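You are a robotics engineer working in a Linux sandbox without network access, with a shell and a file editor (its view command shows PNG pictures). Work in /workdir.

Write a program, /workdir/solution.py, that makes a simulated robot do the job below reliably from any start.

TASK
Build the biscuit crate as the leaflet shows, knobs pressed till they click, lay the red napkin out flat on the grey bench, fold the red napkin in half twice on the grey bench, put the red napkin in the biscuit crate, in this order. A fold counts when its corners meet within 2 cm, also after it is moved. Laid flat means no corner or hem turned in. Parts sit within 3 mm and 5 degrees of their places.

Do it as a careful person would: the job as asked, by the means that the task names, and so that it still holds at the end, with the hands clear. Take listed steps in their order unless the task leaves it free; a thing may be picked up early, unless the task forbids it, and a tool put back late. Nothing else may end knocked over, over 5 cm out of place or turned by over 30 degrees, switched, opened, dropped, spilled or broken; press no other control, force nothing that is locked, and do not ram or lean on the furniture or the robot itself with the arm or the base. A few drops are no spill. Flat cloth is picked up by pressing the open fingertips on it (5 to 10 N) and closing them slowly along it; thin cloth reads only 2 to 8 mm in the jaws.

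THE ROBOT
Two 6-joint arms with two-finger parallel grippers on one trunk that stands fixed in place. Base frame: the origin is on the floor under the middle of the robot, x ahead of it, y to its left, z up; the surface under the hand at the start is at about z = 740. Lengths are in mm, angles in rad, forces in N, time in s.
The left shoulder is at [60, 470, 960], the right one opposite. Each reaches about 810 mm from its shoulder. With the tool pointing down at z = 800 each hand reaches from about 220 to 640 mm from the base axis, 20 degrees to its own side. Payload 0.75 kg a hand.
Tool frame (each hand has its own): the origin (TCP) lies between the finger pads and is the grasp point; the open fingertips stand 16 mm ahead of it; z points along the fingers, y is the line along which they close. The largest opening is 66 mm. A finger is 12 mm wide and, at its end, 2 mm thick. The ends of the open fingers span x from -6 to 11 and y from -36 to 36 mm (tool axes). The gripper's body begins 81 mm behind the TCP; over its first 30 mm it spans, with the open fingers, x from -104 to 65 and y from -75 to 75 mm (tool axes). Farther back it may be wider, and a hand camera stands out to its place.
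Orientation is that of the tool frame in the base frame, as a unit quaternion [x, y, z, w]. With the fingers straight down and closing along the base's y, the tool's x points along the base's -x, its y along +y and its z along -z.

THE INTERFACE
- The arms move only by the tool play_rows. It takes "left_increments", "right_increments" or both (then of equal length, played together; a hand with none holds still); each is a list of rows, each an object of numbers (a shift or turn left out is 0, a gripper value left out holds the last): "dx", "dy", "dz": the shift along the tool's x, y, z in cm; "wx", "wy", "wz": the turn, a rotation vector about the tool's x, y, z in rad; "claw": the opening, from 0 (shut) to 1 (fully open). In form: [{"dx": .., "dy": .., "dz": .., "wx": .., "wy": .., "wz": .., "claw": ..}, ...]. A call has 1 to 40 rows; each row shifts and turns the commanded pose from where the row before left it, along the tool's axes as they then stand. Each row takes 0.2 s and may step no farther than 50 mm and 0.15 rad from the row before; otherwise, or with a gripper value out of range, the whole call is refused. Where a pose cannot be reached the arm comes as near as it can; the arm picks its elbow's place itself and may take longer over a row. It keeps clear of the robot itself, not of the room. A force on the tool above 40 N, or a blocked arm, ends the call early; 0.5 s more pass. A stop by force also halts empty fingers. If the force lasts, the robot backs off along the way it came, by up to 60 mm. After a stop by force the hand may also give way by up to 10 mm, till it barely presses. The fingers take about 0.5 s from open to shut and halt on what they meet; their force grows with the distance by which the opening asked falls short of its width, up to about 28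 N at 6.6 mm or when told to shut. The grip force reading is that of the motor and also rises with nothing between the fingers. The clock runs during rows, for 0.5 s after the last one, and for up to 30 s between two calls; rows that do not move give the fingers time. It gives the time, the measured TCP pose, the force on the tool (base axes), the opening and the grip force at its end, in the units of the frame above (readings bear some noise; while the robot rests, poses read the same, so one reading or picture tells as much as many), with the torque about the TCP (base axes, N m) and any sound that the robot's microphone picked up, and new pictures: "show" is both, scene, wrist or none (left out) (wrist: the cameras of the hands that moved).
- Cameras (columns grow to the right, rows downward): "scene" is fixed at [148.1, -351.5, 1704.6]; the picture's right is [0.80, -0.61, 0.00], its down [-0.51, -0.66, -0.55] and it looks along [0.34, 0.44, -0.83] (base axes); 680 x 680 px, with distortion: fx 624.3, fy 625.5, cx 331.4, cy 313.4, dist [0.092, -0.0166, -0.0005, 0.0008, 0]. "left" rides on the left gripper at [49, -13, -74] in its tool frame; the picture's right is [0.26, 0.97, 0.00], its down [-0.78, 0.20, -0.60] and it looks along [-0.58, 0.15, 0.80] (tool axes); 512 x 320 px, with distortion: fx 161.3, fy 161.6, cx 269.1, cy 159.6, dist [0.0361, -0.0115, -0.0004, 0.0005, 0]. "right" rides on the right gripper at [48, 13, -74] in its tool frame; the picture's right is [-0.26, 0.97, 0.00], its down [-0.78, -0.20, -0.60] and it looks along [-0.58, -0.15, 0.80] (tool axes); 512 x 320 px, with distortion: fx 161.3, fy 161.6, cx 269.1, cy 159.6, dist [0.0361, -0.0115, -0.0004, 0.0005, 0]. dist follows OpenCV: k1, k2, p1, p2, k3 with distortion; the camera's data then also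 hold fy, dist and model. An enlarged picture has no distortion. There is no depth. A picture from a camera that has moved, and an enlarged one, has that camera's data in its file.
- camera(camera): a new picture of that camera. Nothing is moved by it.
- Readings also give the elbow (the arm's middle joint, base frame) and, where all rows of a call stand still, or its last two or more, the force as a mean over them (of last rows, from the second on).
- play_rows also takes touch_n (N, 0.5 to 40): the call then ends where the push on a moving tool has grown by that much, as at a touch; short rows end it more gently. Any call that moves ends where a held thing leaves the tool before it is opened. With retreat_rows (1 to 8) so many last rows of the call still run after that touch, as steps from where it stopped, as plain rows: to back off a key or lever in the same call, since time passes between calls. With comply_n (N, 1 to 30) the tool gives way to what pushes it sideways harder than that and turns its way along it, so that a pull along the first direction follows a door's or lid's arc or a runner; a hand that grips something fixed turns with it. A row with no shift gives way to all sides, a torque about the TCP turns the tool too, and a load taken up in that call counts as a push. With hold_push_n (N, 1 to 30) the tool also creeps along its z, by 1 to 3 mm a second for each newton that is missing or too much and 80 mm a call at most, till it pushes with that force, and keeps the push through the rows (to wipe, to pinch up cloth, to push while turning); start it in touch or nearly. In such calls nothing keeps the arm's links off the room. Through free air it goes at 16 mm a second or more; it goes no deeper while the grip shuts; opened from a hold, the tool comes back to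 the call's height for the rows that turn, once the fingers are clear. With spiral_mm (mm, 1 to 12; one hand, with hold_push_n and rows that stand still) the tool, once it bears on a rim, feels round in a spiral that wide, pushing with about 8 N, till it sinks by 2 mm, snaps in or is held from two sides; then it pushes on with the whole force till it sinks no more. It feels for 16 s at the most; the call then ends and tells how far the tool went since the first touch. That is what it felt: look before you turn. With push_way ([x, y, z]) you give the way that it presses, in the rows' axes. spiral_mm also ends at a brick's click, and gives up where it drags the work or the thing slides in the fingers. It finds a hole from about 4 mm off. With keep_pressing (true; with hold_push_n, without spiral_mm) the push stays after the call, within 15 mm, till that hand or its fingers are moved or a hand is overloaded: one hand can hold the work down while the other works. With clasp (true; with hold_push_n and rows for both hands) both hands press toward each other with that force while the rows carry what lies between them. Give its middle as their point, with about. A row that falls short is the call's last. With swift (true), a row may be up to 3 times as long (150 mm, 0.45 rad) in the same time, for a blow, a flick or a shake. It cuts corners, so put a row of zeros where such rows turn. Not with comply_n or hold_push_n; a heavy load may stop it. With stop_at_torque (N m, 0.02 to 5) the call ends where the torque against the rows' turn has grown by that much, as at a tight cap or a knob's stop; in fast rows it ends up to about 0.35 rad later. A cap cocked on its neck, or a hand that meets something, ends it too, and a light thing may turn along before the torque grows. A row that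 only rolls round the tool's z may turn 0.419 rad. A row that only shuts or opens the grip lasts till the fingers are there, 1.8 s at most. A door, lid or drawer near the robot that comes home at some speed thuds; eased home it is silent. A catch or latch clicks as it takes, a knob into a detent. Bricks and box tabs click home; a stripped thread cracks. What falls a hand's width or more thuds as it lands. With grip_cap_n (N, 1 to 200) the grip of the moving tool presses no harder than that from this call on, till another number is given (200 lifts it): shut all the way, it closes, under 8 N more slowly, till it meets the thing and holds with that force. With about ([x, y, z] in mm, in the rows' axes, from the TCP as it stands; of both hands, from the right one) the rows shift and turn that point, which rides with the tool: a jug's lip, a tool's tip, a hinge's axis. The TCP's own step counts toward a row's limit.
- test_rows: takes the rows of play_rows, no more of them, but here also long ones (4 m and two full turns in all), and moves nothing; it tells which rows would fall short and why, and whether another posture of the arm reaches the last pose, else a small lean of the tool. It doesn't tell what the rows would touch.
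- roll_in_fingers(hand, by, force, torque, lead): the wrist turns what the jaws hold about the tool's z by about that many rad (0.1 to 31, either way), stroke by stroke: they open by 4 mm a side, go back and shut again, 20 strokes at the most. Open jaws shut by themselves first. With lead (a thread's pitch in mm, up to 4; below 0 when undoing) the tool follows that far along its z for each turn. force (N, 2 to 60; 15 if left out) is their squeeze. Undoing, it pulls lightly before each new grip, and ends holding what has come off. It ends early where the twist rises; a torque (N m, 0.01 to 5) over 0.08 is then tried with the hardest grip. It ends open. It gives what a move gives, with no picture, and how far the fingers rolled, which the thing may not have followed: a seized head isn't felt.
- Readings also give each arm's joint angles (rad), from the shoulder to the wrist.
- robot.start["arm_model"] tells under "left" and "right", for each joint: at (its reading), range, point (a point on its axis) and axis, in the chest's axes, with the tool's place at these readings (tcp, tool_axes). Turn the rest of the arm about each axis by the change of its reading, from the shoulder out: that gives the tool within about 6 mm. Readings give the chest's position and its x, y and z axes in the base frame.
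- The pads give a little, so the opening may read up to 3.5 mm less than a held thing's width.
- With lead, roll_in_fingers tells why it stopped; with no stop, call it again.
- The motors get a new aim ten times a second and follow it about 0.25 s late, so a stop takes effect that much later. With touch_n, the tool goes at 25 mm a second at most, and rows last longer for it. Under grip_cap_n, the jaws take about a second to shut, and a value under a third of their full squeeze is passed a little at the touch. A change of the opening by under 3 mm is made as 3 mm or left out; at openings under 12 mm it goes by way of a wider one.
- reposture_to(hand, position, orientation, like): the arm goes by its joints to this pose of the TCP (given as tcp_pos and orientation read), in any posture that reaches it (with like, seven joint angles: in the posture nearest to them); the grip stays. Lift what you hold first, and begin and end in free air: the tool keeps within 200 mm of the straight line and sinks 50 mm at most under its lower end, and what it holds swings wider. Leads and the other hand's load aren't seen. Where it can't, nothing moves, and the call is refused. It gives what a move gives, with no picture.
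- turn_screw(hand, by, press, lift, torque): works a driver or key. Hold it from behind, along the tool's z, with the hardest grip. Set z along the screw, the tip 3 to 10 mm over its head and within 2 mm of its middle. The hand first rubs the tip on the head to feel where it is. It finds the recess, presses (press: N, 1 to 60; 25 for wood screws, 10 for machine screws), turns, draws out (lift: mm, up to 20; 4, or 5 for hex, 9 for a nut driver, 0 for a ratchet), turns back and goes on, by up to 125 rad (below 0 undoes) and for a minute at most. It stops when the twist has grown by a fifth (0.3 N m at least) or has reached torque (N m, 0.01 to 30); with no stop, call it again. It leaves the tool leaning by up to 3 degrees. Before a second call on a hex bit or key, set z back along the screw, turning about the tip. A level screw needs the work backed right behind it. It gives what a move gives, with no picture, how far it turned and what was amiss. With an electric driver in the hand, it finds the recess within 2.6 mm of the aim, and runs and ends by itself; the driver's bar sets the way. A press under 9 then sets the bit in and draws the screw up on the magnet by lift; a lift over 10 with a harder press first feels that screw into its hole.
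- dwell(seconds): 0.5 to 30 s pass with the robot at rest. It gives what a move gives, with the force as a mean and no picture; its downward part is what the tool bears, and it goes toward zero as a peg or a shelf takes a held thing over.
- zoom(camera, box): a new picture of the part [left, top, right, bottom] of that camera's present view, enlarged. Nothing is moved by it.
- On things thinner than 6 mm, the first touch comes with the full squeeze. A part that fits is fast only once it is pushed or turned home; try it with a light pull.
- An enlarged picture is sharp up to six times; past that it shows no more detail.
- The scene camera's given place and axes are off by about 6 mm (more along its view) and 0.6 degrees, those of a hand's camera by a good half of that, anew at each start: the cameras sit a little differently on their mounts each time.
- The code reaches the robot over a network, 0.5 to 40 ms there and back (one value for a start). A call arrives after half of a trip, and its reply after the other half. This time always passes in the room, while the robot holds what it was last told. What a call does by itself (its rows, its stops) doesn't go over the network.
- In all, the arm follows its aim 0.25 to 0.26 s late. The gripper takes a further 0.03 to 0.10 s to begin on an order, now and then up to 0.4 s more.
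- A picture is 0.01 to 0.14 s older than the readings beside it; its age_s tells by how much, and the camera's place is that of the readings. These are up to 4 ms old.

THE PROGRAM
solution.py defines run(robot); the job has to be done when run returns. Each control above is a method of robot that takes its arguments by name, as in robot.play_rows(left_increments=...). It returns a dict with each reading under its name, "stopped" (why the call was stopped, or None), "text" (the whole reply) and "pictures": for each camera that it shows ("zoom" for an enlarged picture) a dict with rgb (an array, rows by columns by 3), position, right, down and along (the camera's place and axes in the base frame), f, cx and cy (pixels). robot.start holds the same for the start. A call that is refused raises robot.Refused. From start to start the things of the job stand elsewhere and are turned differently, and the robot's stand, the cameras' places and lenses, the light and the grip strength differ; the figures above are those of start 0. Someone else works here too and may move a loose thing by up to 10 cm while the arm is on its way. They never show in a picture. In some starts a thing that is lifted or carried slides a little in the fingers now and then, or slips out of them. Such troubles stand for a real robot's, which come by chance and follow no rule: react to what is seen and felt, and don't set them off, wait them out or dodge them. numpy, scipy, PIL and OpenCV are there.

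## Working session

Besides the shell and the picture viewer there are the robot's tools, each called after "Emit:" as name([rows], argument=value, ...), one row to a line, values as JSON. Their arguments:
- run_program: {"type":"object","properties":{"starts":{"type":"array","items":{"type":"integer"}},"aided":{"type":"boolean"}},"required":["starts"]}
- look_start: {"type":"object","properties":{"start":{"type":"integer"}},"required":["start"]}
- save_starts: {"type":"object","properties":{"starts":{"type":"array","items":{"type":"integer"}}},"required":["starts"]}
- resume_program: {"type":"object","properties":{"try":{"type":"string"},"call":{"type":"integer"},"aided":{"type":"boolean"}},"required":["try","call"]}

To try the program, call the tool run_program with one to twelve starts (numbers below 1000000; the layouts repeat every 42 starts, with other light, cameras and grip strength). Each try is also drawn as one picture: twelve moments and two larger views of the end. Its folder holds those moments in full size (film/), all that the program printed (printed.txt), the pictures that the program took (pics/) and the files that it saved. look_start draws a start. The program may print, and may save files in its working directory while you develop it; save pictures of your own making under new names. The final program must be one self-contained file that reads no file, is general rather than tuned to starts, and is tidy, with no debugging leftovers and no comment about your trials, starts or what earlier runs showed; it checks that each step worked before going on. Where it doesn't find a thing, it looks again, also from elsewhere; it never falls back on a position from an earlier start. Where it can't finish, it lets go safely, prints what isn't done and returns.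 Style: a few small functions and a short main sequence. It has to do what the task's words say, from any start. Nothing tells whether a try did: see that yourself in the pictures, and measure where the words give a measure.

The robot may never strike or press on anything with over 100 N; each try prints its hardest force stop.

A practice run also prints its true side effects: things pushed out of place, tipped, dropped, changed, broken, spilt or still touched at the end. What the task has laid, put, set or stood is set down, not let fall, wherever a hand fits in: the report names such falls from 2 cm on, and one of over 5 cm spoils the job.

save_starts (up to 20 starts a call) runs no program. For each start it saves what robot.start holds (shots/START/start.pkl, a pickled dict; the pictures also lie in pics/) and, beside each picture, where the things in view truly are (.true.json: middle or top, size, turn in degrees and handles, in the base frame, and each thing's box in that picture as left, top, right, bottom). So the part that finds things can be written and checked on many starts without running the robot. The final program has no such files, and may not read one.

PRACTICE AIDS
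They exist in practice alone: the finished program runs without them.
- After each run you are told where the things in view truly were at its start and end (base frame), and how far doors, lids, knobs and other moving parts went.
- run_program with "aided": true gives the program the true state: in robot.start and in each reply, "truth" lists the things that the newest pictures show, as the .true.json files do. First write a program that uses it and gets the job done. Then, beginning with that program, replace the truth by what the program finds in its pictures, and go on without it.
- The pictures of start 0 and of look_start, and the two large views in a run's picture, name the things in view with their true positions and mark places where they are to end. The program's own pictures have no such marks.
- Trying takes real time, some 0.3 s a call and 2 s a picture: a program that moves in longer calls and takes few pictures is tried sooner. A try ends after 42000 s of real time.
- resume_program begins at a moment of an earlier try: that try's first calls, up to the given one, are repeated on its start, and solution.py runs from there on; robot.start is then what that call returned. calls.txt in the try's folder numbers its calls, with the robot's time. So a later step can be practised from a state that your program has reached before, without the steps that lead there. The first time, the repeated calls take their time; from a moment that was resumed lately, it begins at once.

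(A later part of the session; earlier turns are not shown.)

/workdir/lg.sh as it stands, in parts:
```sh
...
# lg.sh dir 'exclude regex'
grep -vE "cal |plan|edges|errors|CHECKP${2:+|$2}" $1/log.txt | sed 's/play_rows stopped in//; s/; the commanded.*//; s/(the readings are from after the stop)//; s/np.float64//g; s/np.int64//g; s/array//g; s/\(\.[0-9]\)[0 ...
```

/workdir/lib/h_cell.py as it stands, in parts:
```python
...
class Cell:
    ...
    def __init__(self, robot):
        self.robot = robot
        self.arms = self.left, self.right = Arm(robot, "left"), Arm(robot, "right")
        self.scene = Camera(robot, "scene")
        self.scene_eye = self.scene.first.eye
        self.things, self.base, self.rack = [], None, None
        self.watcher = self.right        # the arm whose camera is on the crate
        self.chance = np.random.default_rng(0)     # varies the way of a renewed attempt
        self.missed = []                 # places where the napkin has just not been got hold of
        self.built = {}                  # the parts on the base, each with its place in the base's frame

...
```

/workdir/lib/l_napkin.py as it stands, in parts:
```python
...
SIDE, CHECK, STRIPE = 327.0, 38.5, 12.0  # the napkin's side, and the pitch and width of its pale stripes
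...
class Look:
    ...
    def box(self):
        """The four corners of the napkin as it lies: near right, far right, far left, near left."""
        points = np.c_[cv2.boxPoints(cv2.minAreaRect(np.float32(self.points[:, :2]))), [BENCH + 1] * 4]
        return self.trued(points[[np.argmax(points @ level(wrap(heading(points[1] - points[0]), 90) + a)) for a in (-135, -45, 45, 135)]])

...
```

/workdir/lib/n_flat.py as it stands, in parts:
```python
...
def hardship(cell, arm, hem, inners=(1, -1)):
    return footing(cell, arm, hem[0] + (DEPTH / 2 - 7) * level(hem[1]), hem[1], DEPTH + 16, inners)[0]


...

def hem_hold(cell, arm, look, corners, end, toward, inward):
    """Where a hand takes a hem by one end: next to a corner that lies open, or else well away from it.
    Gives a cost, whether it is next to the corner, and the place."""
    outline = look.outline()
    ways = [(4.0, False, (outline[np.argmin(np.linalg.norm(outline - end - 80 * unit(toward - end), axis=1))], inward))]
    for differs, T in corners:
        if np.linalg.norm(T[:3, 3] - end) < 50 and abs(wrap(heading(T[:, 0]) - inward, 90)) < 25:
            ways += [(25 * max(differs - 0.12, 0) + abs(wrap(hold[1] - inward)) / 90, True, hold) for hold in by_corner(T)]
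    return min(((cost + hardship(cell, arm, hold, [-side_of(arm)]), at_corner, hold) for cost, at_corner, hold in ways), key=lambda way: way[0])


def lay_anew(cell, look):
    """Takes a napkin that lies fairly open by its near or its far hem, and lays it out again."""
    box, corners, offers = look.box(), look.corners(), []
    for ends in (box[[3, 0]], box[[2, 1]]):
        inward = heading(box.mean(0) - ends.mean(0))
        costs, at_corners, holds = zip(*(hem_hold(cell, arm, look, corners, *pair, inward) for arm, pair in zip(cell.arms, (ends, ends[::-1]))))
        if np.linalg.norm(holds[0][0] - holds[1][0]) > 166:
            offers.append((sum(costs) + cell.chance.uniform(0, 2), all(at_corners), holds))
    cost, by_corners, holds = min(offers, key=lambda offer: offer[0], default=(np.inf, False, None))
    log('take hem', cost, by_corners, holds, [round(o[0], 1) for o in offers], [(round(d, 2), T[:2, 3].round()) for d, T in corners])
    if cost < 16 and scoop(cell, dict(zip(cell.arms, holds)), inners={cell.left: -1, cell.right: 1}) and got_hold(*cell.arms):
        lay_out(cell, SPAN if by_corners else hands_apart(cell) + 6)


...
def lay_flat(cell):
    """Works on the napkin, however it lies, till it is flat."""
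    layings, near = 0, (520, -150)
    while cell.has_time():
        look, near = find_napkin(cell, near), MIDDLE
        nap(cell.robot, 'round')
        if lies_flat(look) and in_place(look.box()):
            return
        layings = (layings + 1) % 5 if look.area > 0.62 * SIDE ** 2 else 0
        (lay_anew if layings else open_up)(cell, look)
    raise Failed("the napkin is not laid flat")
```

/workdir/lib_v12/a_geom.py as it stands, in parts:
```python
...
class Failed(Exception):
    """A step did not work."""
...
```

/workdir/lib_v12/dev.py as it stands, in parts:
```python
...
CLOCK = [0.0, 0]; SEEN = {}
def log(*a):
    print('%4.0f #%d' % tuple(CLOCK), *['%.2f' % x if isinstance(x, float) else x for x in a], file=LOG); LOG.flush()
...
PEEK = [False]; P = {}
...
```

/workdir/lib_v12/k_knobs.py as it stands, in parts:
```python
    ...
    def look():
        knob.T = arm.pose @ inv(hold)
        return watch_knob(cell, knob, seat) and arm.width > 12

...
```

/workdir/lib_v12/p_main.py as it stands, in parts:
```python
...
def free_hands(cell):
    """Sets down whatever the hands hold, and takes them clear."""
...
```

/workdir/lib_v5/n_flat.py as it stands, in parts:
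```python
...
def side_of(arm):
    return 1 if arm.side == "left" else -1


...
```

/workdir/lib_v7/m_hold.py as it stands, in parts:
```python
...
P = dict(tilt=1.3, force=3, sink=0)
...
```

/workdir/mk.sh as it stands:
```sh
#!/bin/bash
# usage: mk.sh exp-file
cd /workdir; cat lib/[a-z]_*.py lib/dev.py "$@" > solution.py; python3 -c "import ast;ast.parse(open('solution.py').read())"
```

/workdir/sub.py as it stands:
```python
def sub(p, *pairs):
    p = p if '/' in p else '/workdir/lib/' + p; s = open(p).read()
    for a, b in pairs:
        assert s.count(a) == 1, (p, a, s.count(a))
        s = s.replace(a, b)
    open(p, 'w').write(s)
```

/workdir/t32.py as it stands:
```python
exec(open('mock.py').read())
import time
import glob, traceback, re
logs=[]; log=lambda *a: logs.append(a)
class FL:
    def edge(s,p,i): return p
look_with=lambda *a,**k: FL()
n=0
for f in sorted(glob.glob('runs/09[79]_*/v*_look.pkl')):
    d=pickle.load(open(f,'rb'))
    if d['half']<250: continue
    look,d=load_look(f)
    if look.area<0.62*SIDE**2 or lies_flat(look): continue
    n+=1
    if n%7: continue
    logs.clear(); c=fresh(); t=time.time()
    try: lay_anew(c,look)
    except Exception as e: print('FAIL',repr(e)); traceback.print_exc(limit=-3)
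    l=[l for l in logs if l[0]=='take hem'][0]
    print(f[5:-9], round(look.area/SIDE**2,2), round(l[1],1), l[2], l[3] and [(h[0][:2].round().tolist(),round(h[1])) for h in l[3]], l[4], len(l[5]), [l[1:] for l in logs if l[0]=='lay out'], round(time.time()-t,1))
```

```bash
cd /workdir; python3 - <<'E'
from sub import sub
sub('n_flat.py',("def hem_hold(cell, arm, look, corners, end, toward, inward):","def hem_hold(cell, arm, inner, look, corners, end, toward, inward):"),
("hardship(cell, arm, hold, [-side_of(arm)])","hardship(cell, arm, hold, [inner])"),
('''    for ends in (box[[3, 0]], box[[2, 1]]):
''','''    for ends, inners in itertools.product((box[[3, 0]], box[[2, 1]]), ((-1, 1), (1, 1), (-1, -1))):
'''),
('''        costs, at_corners, holds = zip(*(hem_hold(cell, arm, look, corners, *pair, inward) for arm, pair in zip(cell.arms, (ends, ends[::-1]))))
        if np.linalg.norm(holds[0][0] - holds[1][0]) > 166:
            offers.append((sum(costs) + cell.chance.uniform(0, 2), all(at_corners), holds))
    cost, by_corners, holds = min(offers, key=lambda offer: offer[0], default=(np.inf, False, None))
    log('take hem', cost, by_corners, holds,''','''        costs, at_corners, holds = zip(*(hem_hold(cell, arm, inner, look, corners, *pair, inward)
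                                         for arm, inner, pair in zip(cell.arms, inners, (ends, ends[::-1]))))
        if np.linalg.norm(holds[0][0] - holds[1][0]) > (218 if sum(inners) else 166):
            offers.append((sum(costs) + cell.chance.uniform(0, 2), all(at_corners), holds, inners))
    cost, by_corners, holds, inners = min(offers, key=lambda offer: offer[0], default=(np.inf, False, None, None))
    log('take hem', cost, by_corners, holds, inners,'''),
("inners={cell.left: -1, cell.right: 1})","inners=dict(zip(cell.arms, inners)))"),
('''    layings, near = 0, (520, -150)
''','''    near = (520, -150)
'''),
('''        layings = (layings + 1) % 5 if look.area > 0.62 * SIDE ** 2 else 0
        (lay_anew if layings else open_up)(cell, look)''','''        cell.layings = (cell.layings + 1) % 6 if look.area > 0.62 * SIDE ** 2 else 0
        (lay_anew if cell.layings else open_up)(cell, look)'''))
sub('h_cell.py',('''        self.built = {} ''','''        self.layings = 0                 # how often in a row the open napkin has been laid out anew
        self.built = {} '''))
E
sed -i 's/l\[3\] and \[(h\[0\]\[:2\].round().tolist(),round(h\[1\])) for h in l\[3\]\], l\[4\], len(l\[5\])/l[3] and [(h[0][:2].round().tolist(),round(h[1])) for h in l[3]], l[4], len(l[6])/; s/n%7/n%9/' t32.py; time python3 t32.py 2>&1 | sed 's/np.float64//g' | cut -c1-220; grep -n "def neat" -A12 lib/o_fold.py | head -5; sed -n 40,266p lib/j_crate.py
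```

```text
097_start10/v0388 0.97 1.1 True [([300.0, 140.0], -10), ([296.0, -133.0], -4)] (-1, -1) 4 [(269.0, [-9, -3])] 3.1
097_start14/v0242 0.92 0.5 True [([316.0, 147.0], 2), ([315.0, -131.0], 4)] (-1, -1) 4 [(269.0, [2, 4])] 3.1
097_start14/v0535 0.98 0.9 True [([298.0, 128.0], -6), ([302.0, -151.0], 4)] (-1, -1) 4 [(269.0, [-7, 3])] 3.1
097_start19/v0439 0.94 7.1 False [([295.0, 56.0], 15), ([310.0, -151.0], 12)] (-1, 1) 3 [(214.6030232364614, [11, 8])] 3.2
097_start21/v0328 0.98 0.4 True [([301.0, 131.0], -2), ([284.0, -139.0], -4)] (-1, -1) 3 [(269.0, [2, 0])] 3.2
097_start27/v0282 0.83 1.9 True [([290.0, 104.0], -6), ([290.0, -138.0], 0)] (-1, -1) 3 [(269.0, [-6, 0])] 2.9
097_start27/v0422 0.82 1.1 True [([295.0, 108.0], 2), ([296.0, -131.0], 0)] (-1, -1) 3 [(269.0, [2, 0])] 2.9
097_start32/v0245 0.99 4.5 False [([308.0, 128.0], -6), ([287.0, -94.0], -6)] (-1, -1) 3 [(228.6141279566957, [-1, 0])] 3.1
097_start5/v0300 0.94 3.1 True [([273.0, 114.0], 10), ([306.0, -152.0], 8)] (-1, -1) 3 [(269.0, [3, 1])] 3.1
097_start5/v0465 0.9 2.1 True [([341.0, 159.0], -6), ([336.0, -113.0], 0)] (-1, -1) 3 [(269.0, [-5, 1])] 2.8
097_start6/v0293 0.74 inf False None None 3 [] 2.2
097_start6/v0439 0.77 inf False None None 2 [] 2.4
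9:def neat(look, layers):
10-    """Whether the napkin lies as one rectangle of the size that so many layers make, with the squares of its top layer in their rows."""
11-    corners, places = look.box(), look.squares(0.42)
12-    excess = np.sort(np.linalg.norm(corners - np.roll(corners, 1, axis=0), axis=1)) - SIDE / np.array([2, 2, layers / 2, layers / 2])
13-    numbers, steps = grid_of(places)
def cheapest(arm, ways):
    """Of ways (cost, tool pose at the start, at the end, ...), the one that is easiest for the arm."""
    def effort(way):
        (a, first), (b, last) = (column(arm, T, max(CARRY, T[2, 3] + 50)) for T in way[1:3])
        return way[0] + a + b + (0.3 * np.abs(first - last).max() if np.isfinite(a + b) else 0)
    cost, best = min(((effort(way), way) for way in ways), key=lambda pair: pair[0])
    log('plan', cost, best[0])
    if not np.isfinite(cost):
        raise Failed(f"a part of the crate is out of the {arm.side} arm's reach")
    return best


def watch_from(cell, bearing):
    """Turns a hand's camera on the crate: the left one from the left, else the right one."""
    cell.watcher = cell.left if bearing > 0 else cell.right
    poses = [aimed(cell.watcher, cell.base.T[:3, 3] + 40 * Z, distance, bearing, elevation) for distance, elevation in ((400, 36), (450, 55), (560, 40))]
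    cell.watcher.swing(next((T for T in poses if cell.watcher.posture(T) is not None), poses[0]))


def find_crate(cell):
    """Checks that the crate is where it was, and looks for it if it is not."""
    base, arm = cell.base, cell.watcher
    for attempt in range(4):
        before = base.expect(base.T, (8, 8, 0), (0, 0, 3)).T
        cell.fit(cell.views([base.corners], cell.arms if attempt > 1 else [arm], scene=attempt > 0), [base], (12,) + NEAR)
        log('crate', attempt, base.share, deg(gap(before, base.T))[[0, 1, 5]])
        if base.share > 0.3:
            return cell.place_crate(base.T)
        cell.place_crate(before)
        picture, eye = (arm.camera.shoot(), arm.eye(arm.joints)) if attempt == 1 else (cell.scene.shoot(), cell.scene_eye)
        search(picture, eye, [base, *cell.built], 140, range(-45, 45, 3))
    raise Failed("the crate is not to be seen")


def crate_holds(cell):
    """Where the crate, as far as it is built, can be held to draw it along."""
    if not cell.built:
        return [(0, frame([-PITCH, y, 45], pointing_down(yaw))) for y in (-PITCH, PITCH) for yaw in (0, 90, -90)]
    tops = {tuple(place[:2, 3]): (part, place) for part, place in cell.built.items() if part.shape is not KNOB}
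    return [(cost, place @ hold) for part, place in tops.values() for cost, hold in wall_holds(part)]


def move_crate(cell, arm, goal, within):
    """Draws the crate over the bench while the other hand watches, going past the goal by as much as it lags."""
    base, bearing = cell.base, -110 if arm is cell.left else 100
    arrived = lambda: np.all(np.abs(gap(base.T, goal)[[0, 1, 5]]) < [within, within, within / 90])
    park(arm)
    watch_from(cell, bearing)
    find_crate(cell)
    for _ in range(5):
        log('move', deg(gap(base.T, goal))[[0, 1, 5]])
        if arrived():
            return
        hold = cheapest(arm, [(cost, base.T @ hold, goal @ hold, hold) for cost, hold in crate_holds(cell)])[3]
        swing_over(arm, base.T @ hold, CARRY + 15)
        arm.move(shifted(base.T @ hold, 60 * Z), width=46, rest=1)
        before = base.T
        find_crate(cell)
        if np.linalg.norm(gap(before, base.T)[:3]) < 8:
            arm.move(base.T @ hold, step=8, rest=1)
            arm.grip(0, 4)
            rep(arm, 'post')
            for _ in range(4):
                if arrived() or arm.width < 3:
                    break
                start, step = arm.goal @ inv(hold), gap(base.T, goal) * [1, 1, 0, 0, 0, 1]
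                arm.play([T @ hold for T in line(start, nudged(start, step), step=np.clip(np.linalg.norm(step) / 30, 5, 10))])
                cell.place_crate(frame((arm.pose @ inv(hold))[:3, 3] * [1, 1, 0] + BENCH * Z, goal[:3, :3]))
                if np.linalg.norm(step) > 150:
                    watch_from(cell, bearing)
                find_crate(cell)
                log('  dragged', deg(gap(base.T, goal))[[0, 1, 5]], arm.force)
            arm.relax()
            arm.grip(46)
        arm.rise(CARRY + 15)
        find_crate(cell)
    raise Failed("the crate does not come to where it is needed")


def take_part(cell, part, hold, opening):
    """Lifts a side or a rail off the board. Gives the tool's pose on it."""
    arm = cell.left
    swing_over(arm, part.T @ hold, CARRY)
    arm.move(shifted(part.T @ hold, 60 * Z), width=opening, rest=1)
    arm.settle()
    part.expect(part.T, (3, 3, 0), (0.2, 0, 1))
    views = cell.views([part.corners], [arm], scene=False)
    cell.fit(views, [part])
    draw('take', views, [part], cell.things)
    log('take', part.share, deg(gap(part.prior, part.T)))
    if part.share < 0.2:
        part.T = part.prior
        raise Failed("a side or a rail is not where it was")
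    arm.move(shifted(part.T @ hold, 40 * Z), part.T @ hold, step=8, rest=1)
    arm.grip(0, 4)
    rep(arm, 'shut')
    hold = inv(part.T) @ arm.pose
    hold[1, 3] = 0
    arm.rise(arm.goal[2, 3] + 25, 6)
    arm.rise(CARRY + 25)
    rep(arm, 'lifted')
    check_grip(arm)
    return hold


def check_grip(arm):
    arm.read(arm.robot.dwell(seconds=0.5))
    if arm.width < 2.5:
        raise Failed("a part has slipped out of the fingers")


def best_fit(cell, views, part, starts, shift, tilt, enough=1.0):
    """Fits a part from each of some poses till one fit is good enough, and keeps the best."""
    fits = []
    for T in starts:
        cell.fit([(picture, Guess(eye.T, None, 0.5, 0.1)) for picture, eye in views], [part.expect(T, shift, tilt)], (14,) + NEAR)
        fits.append((part.share, part.T))
        if part.share > enough:
            break
    log('   best fit', [round(f[0], 2) for f in fits])
    share, part.T = max(fits, key=lambda pair: pair[0])
    return share


def find_part(cell, part, places):
    """Looks for a side or a rail that has been moved or has fallen: at each of some places, and then round them."""
    arm, alike = cell.left, [thing for thing in cell.things if thing is not part and thing.shape.colour == part.shape.colour]
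    for T, wide in [(T, wide) for wide in (False, True) for T in places]:
        arm.swing(aimed(arm, T[:3, 3], 330, heading(arm.shoulder - T[:3, 3]), 62))
        arm.grip(OPENING, 1)
        views, starts = cell.views([T[:3, 3] + block(*[np.multiply([-1, 1], 140 + 90 * wide)] * 2, [20])], [arm]), []
        for tilt in (0, 30, -30) + (90, -90) * wide:
            part.T = T @ frame(R=turn(X, tilt))
            if wide:
                search(views[1][0], views[1][1].T, [part], 130, range(-90, 90, 5), alike)
            starts += [part.T] + [part.T @ frame(20 * Z, turn(Y, slant)) for slant in (-11, 0, 11) if not wide and not tilt]
        share = best_fit(cell, views, part, starts, 8, (12, 4, 4), 0.55)
        draw('find', views, [part], cell.things)
        log('find part', share, part.T[:3, 3], part.T[:3, 2])
        if share > 0.3:
            return
    raise Failed("a side or a rail is not to be seen")


def watch_part(cell, part, hold):
    """Looks at the part in the left hand and at the crate. Gives the tool's pose on the part."""
    arm, base = cell.left, cell.base
    check_grip(arm)
    part.T = arm.pose @ inv(hold)
    ends = [apply(part.T, block([x - 25, x + 25], [-20, 20], [-50, 40])) for x in (-105, 105)]
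    views = cell.views(ends + [np.vstack([part.corners, base.corners])], [cell.right], scene=False)
    fit_both = lambda: cell.fit(views, [part.expect(part.T, (4, 1, 4), (0.7, 3, 0.7)), base.expect(base.T, (3, 3, 0), (0, 0, 1))])
    fit_both()
    if part.share < 0.4:                 # it may have slid in the fingers
        slides = [frame(hold[:3, 3] - down * Z, turn(Y, twist)) @ frame(-hold[:3, 3]) for down in (0, 12, 22) for twist in (0, -12, 12, -24, 24)]
        if best_fit(cell, views, part, [part.prior @ slide for slide in slides], (6, 1, 6), (0.7, 5, 0.7), 0.5) < 0.2:
            part.T = arm.pose @ inv(hold)
        fit_both()
    cell.place_crate(base.T)
    if base.share < 0.25:
        find_crate(cell)
    draw('watch', views, [part, base], cell.things)
    log('  watch', part.share, base.share, 'part', deg(gap(part.prior, part.T)), 'base', deg(gap(base.prior, base.T))[[0, 1, 5]], 'err', gap(arm.goal, arm.pose)[:3], 'F', arm.force)
    return inv(part.T) @ arm.pose


def misfit(part, seat):
    """How far each end of a side or a rail is from its place, in the place's axes."""
    ends = np.array([-PITCH * X, PITCH * X])
    return apply(inv(seat) @ part.T, ends) - ends


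def wiggle(arm, radius, twist):
    T = arm.goal
    circles = [np.r_[radius * min(1, a / 540) * level(a), 0, 0, twist * np.sin(np.radians(0.6 * a))] for a in range(0, 1080, 45)]
    arm.play([nudged(T, step) for step in circles] + [T, T], lead=False)


def fit_part(cell, part, place, bearing):
    """Takes a side or a rail from the board and lowers it into its place (given in the base's frame)."""
    arm = cell.left
    opening, entry = (28, PEG_TOP - POST_TOP) if part.shape is RAIL else (20, POST_TOP - FLOOR)
    places = (place, place @ frame(R=turn(Z, 180)))
    if part.T[2, 2] < 0.7:
        raise Failed("a side or a rail has fallen over")
    hold, place = cheapest(arm, [(cost, part.T @ hold, cell.base.T @ p @ hold, hold, p) for cost, hold in wall_holds(part) for p in places])[3:]
    hold = take_part(cell, part, hold, opening)
    watch_from(cell, bearing)
    over = lambda up: shifted(cell.base.T @ place @ hold, up * Z)
    highest = lambda: misfit(part, cell.base.T @ place)[:, 2].max()
    swing_over(arm, over(0), max(CARRY, over(PEG_TOP - place[2, 3] + 35)[2, 3]))
    for _ in range(8):
        for up, step in ((PEG_TOP - place[2, 3] + 14, 8), (entry + 6, 4)):
            arm.move(over(arm.goal[2, 3] - over(0)[2, 3] - 5), over(up), step=step, rest=1)
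            arm.settle()
            hold = watch_part(cell, part, hold)
            log('   misfit', up, misfit(part, cell.base.T @ place).ravel())
        arm.move(over(entry + 4), over(entry - 10), step=2, rest=2)
        hold = watch_part(cell, part, hold)
        log('   misfit in', misfit(part, cell.base.T @ place).ravel())
        if highest() > entry - 4.5:
            wiggle(arm, 2.5, 0.01)
            hold = watch_part(cell, part, hold)
            log('   misfit wiggled', misfit(part, cell.base.T @ place).ravel())
        if highest() <= entry - 4.5:
            arm.move(over(entry - 13), over(-4), step=4, rest=2)
            hold = watch_part(cell, part, hold)
            log('   misfit down', misfit(part, cell.base.T @ place).ravel())
            if highest() < 2.5:
                break
        arm.rise(over(PEG_TOP - place[2, 3] + 35)[2, 3], 6)
    else:
        raise Failed("a side or a rail does not go into its place")
    arm.relax(1)
    arm.grip(opening + 4)
    arm.rise(CARRY)
    cell.built[part] = place
    cell.place_crate(cell.base.T)


def build_walls(cell, parts):
    green, cream, red, other_green, rail, other_rail = parts
    for part, x, y in ((cream, 1, 0), (red, -1, 0), (green, 0, 1), (other_green, 0, -1), (rail, 0, 1), (other_rail, 0, -1)):
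        log('== part', part.shape.colour, x, y)
        place = frame([x * PITCH, y * PITCH, POST_TOP if part.shape is RAIL else FLOOR], turn(Z, 90 * x))
        haunts = part.T, cell.base.T @ place
        persist(cell, lambda _: fit_part(cell, part, place, -70 if x < 0 else -110), 4, lambda _: find_part(cell, part, haunts))
real	1m35.637s
user	1m27.560s
sys	0m8.550s
```

```bash
cd /workdir; cp -r lib lib_v13; cat > exp/full.py <<'E'


PATIENCE = 1900.0; P['oracle'] = 24; PEEK[0] = False
_build, _peek = build_crate, peek
def build_crate(cell):
    P['way'] = 'AB'[int(sum(cell.robot.start['left_tcp_pos']) * 10) % 2]
    try: _build(cell)
    except (Failed, cell.robot.Refused) as e:
        log('BUILD FAILED', e); print('BUILD FAILED', e); free_hands(cell)
_fold = fold
def fold(cell, layers):
    PEEK[0] = True
    try: _fold(cell, layers)
    finally: PEEK[0] = False
_put = put_in
def put_in(cell):
    PEEK[0] = True; P['way'] = 'A' if P['way'] == 'B' else 'B'; log('WAY', P['way'])
    try: _put(cell)
    finally: PEEK[0] = False
    log('STOWED'); print('stowed', CLOCK)
    if CLOCK[0] < PATIENCE - 400: raise Failed('once more')
E
./mk.sh exp/full.py; ls runs | grep "^09[5-7]" | tr '\n' ' '; python3 - <<'E'
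import pickle
print([ 'AB'[int(sum(pickle.load(open(f'/workdir/shots/{n}/start.pkl','rb'))['left_tcp_pos'])*10)%2] for n in [1,4,7,9,13,16,18,22,26,29,34,38]])
E
```

```text
095_start0 095_start1 095_start2 095_start3 095_start4 095_start5 096_start1 096_start11 096_start13 096_start17 096_start20 096_start3 096_start35 096_start4 096_start40 096_start6 096_start7 096_start9 097_start10 097_start11 097_start14 097_start19 097_start21 097_start23 097_start25 097_start27 097_start31 097_start32 097_start5 097_start6 ['A', 'A', 'A', 'B', 'B', 'B', 'A', 'B', 'B', 'A', 'B', 'B']
```

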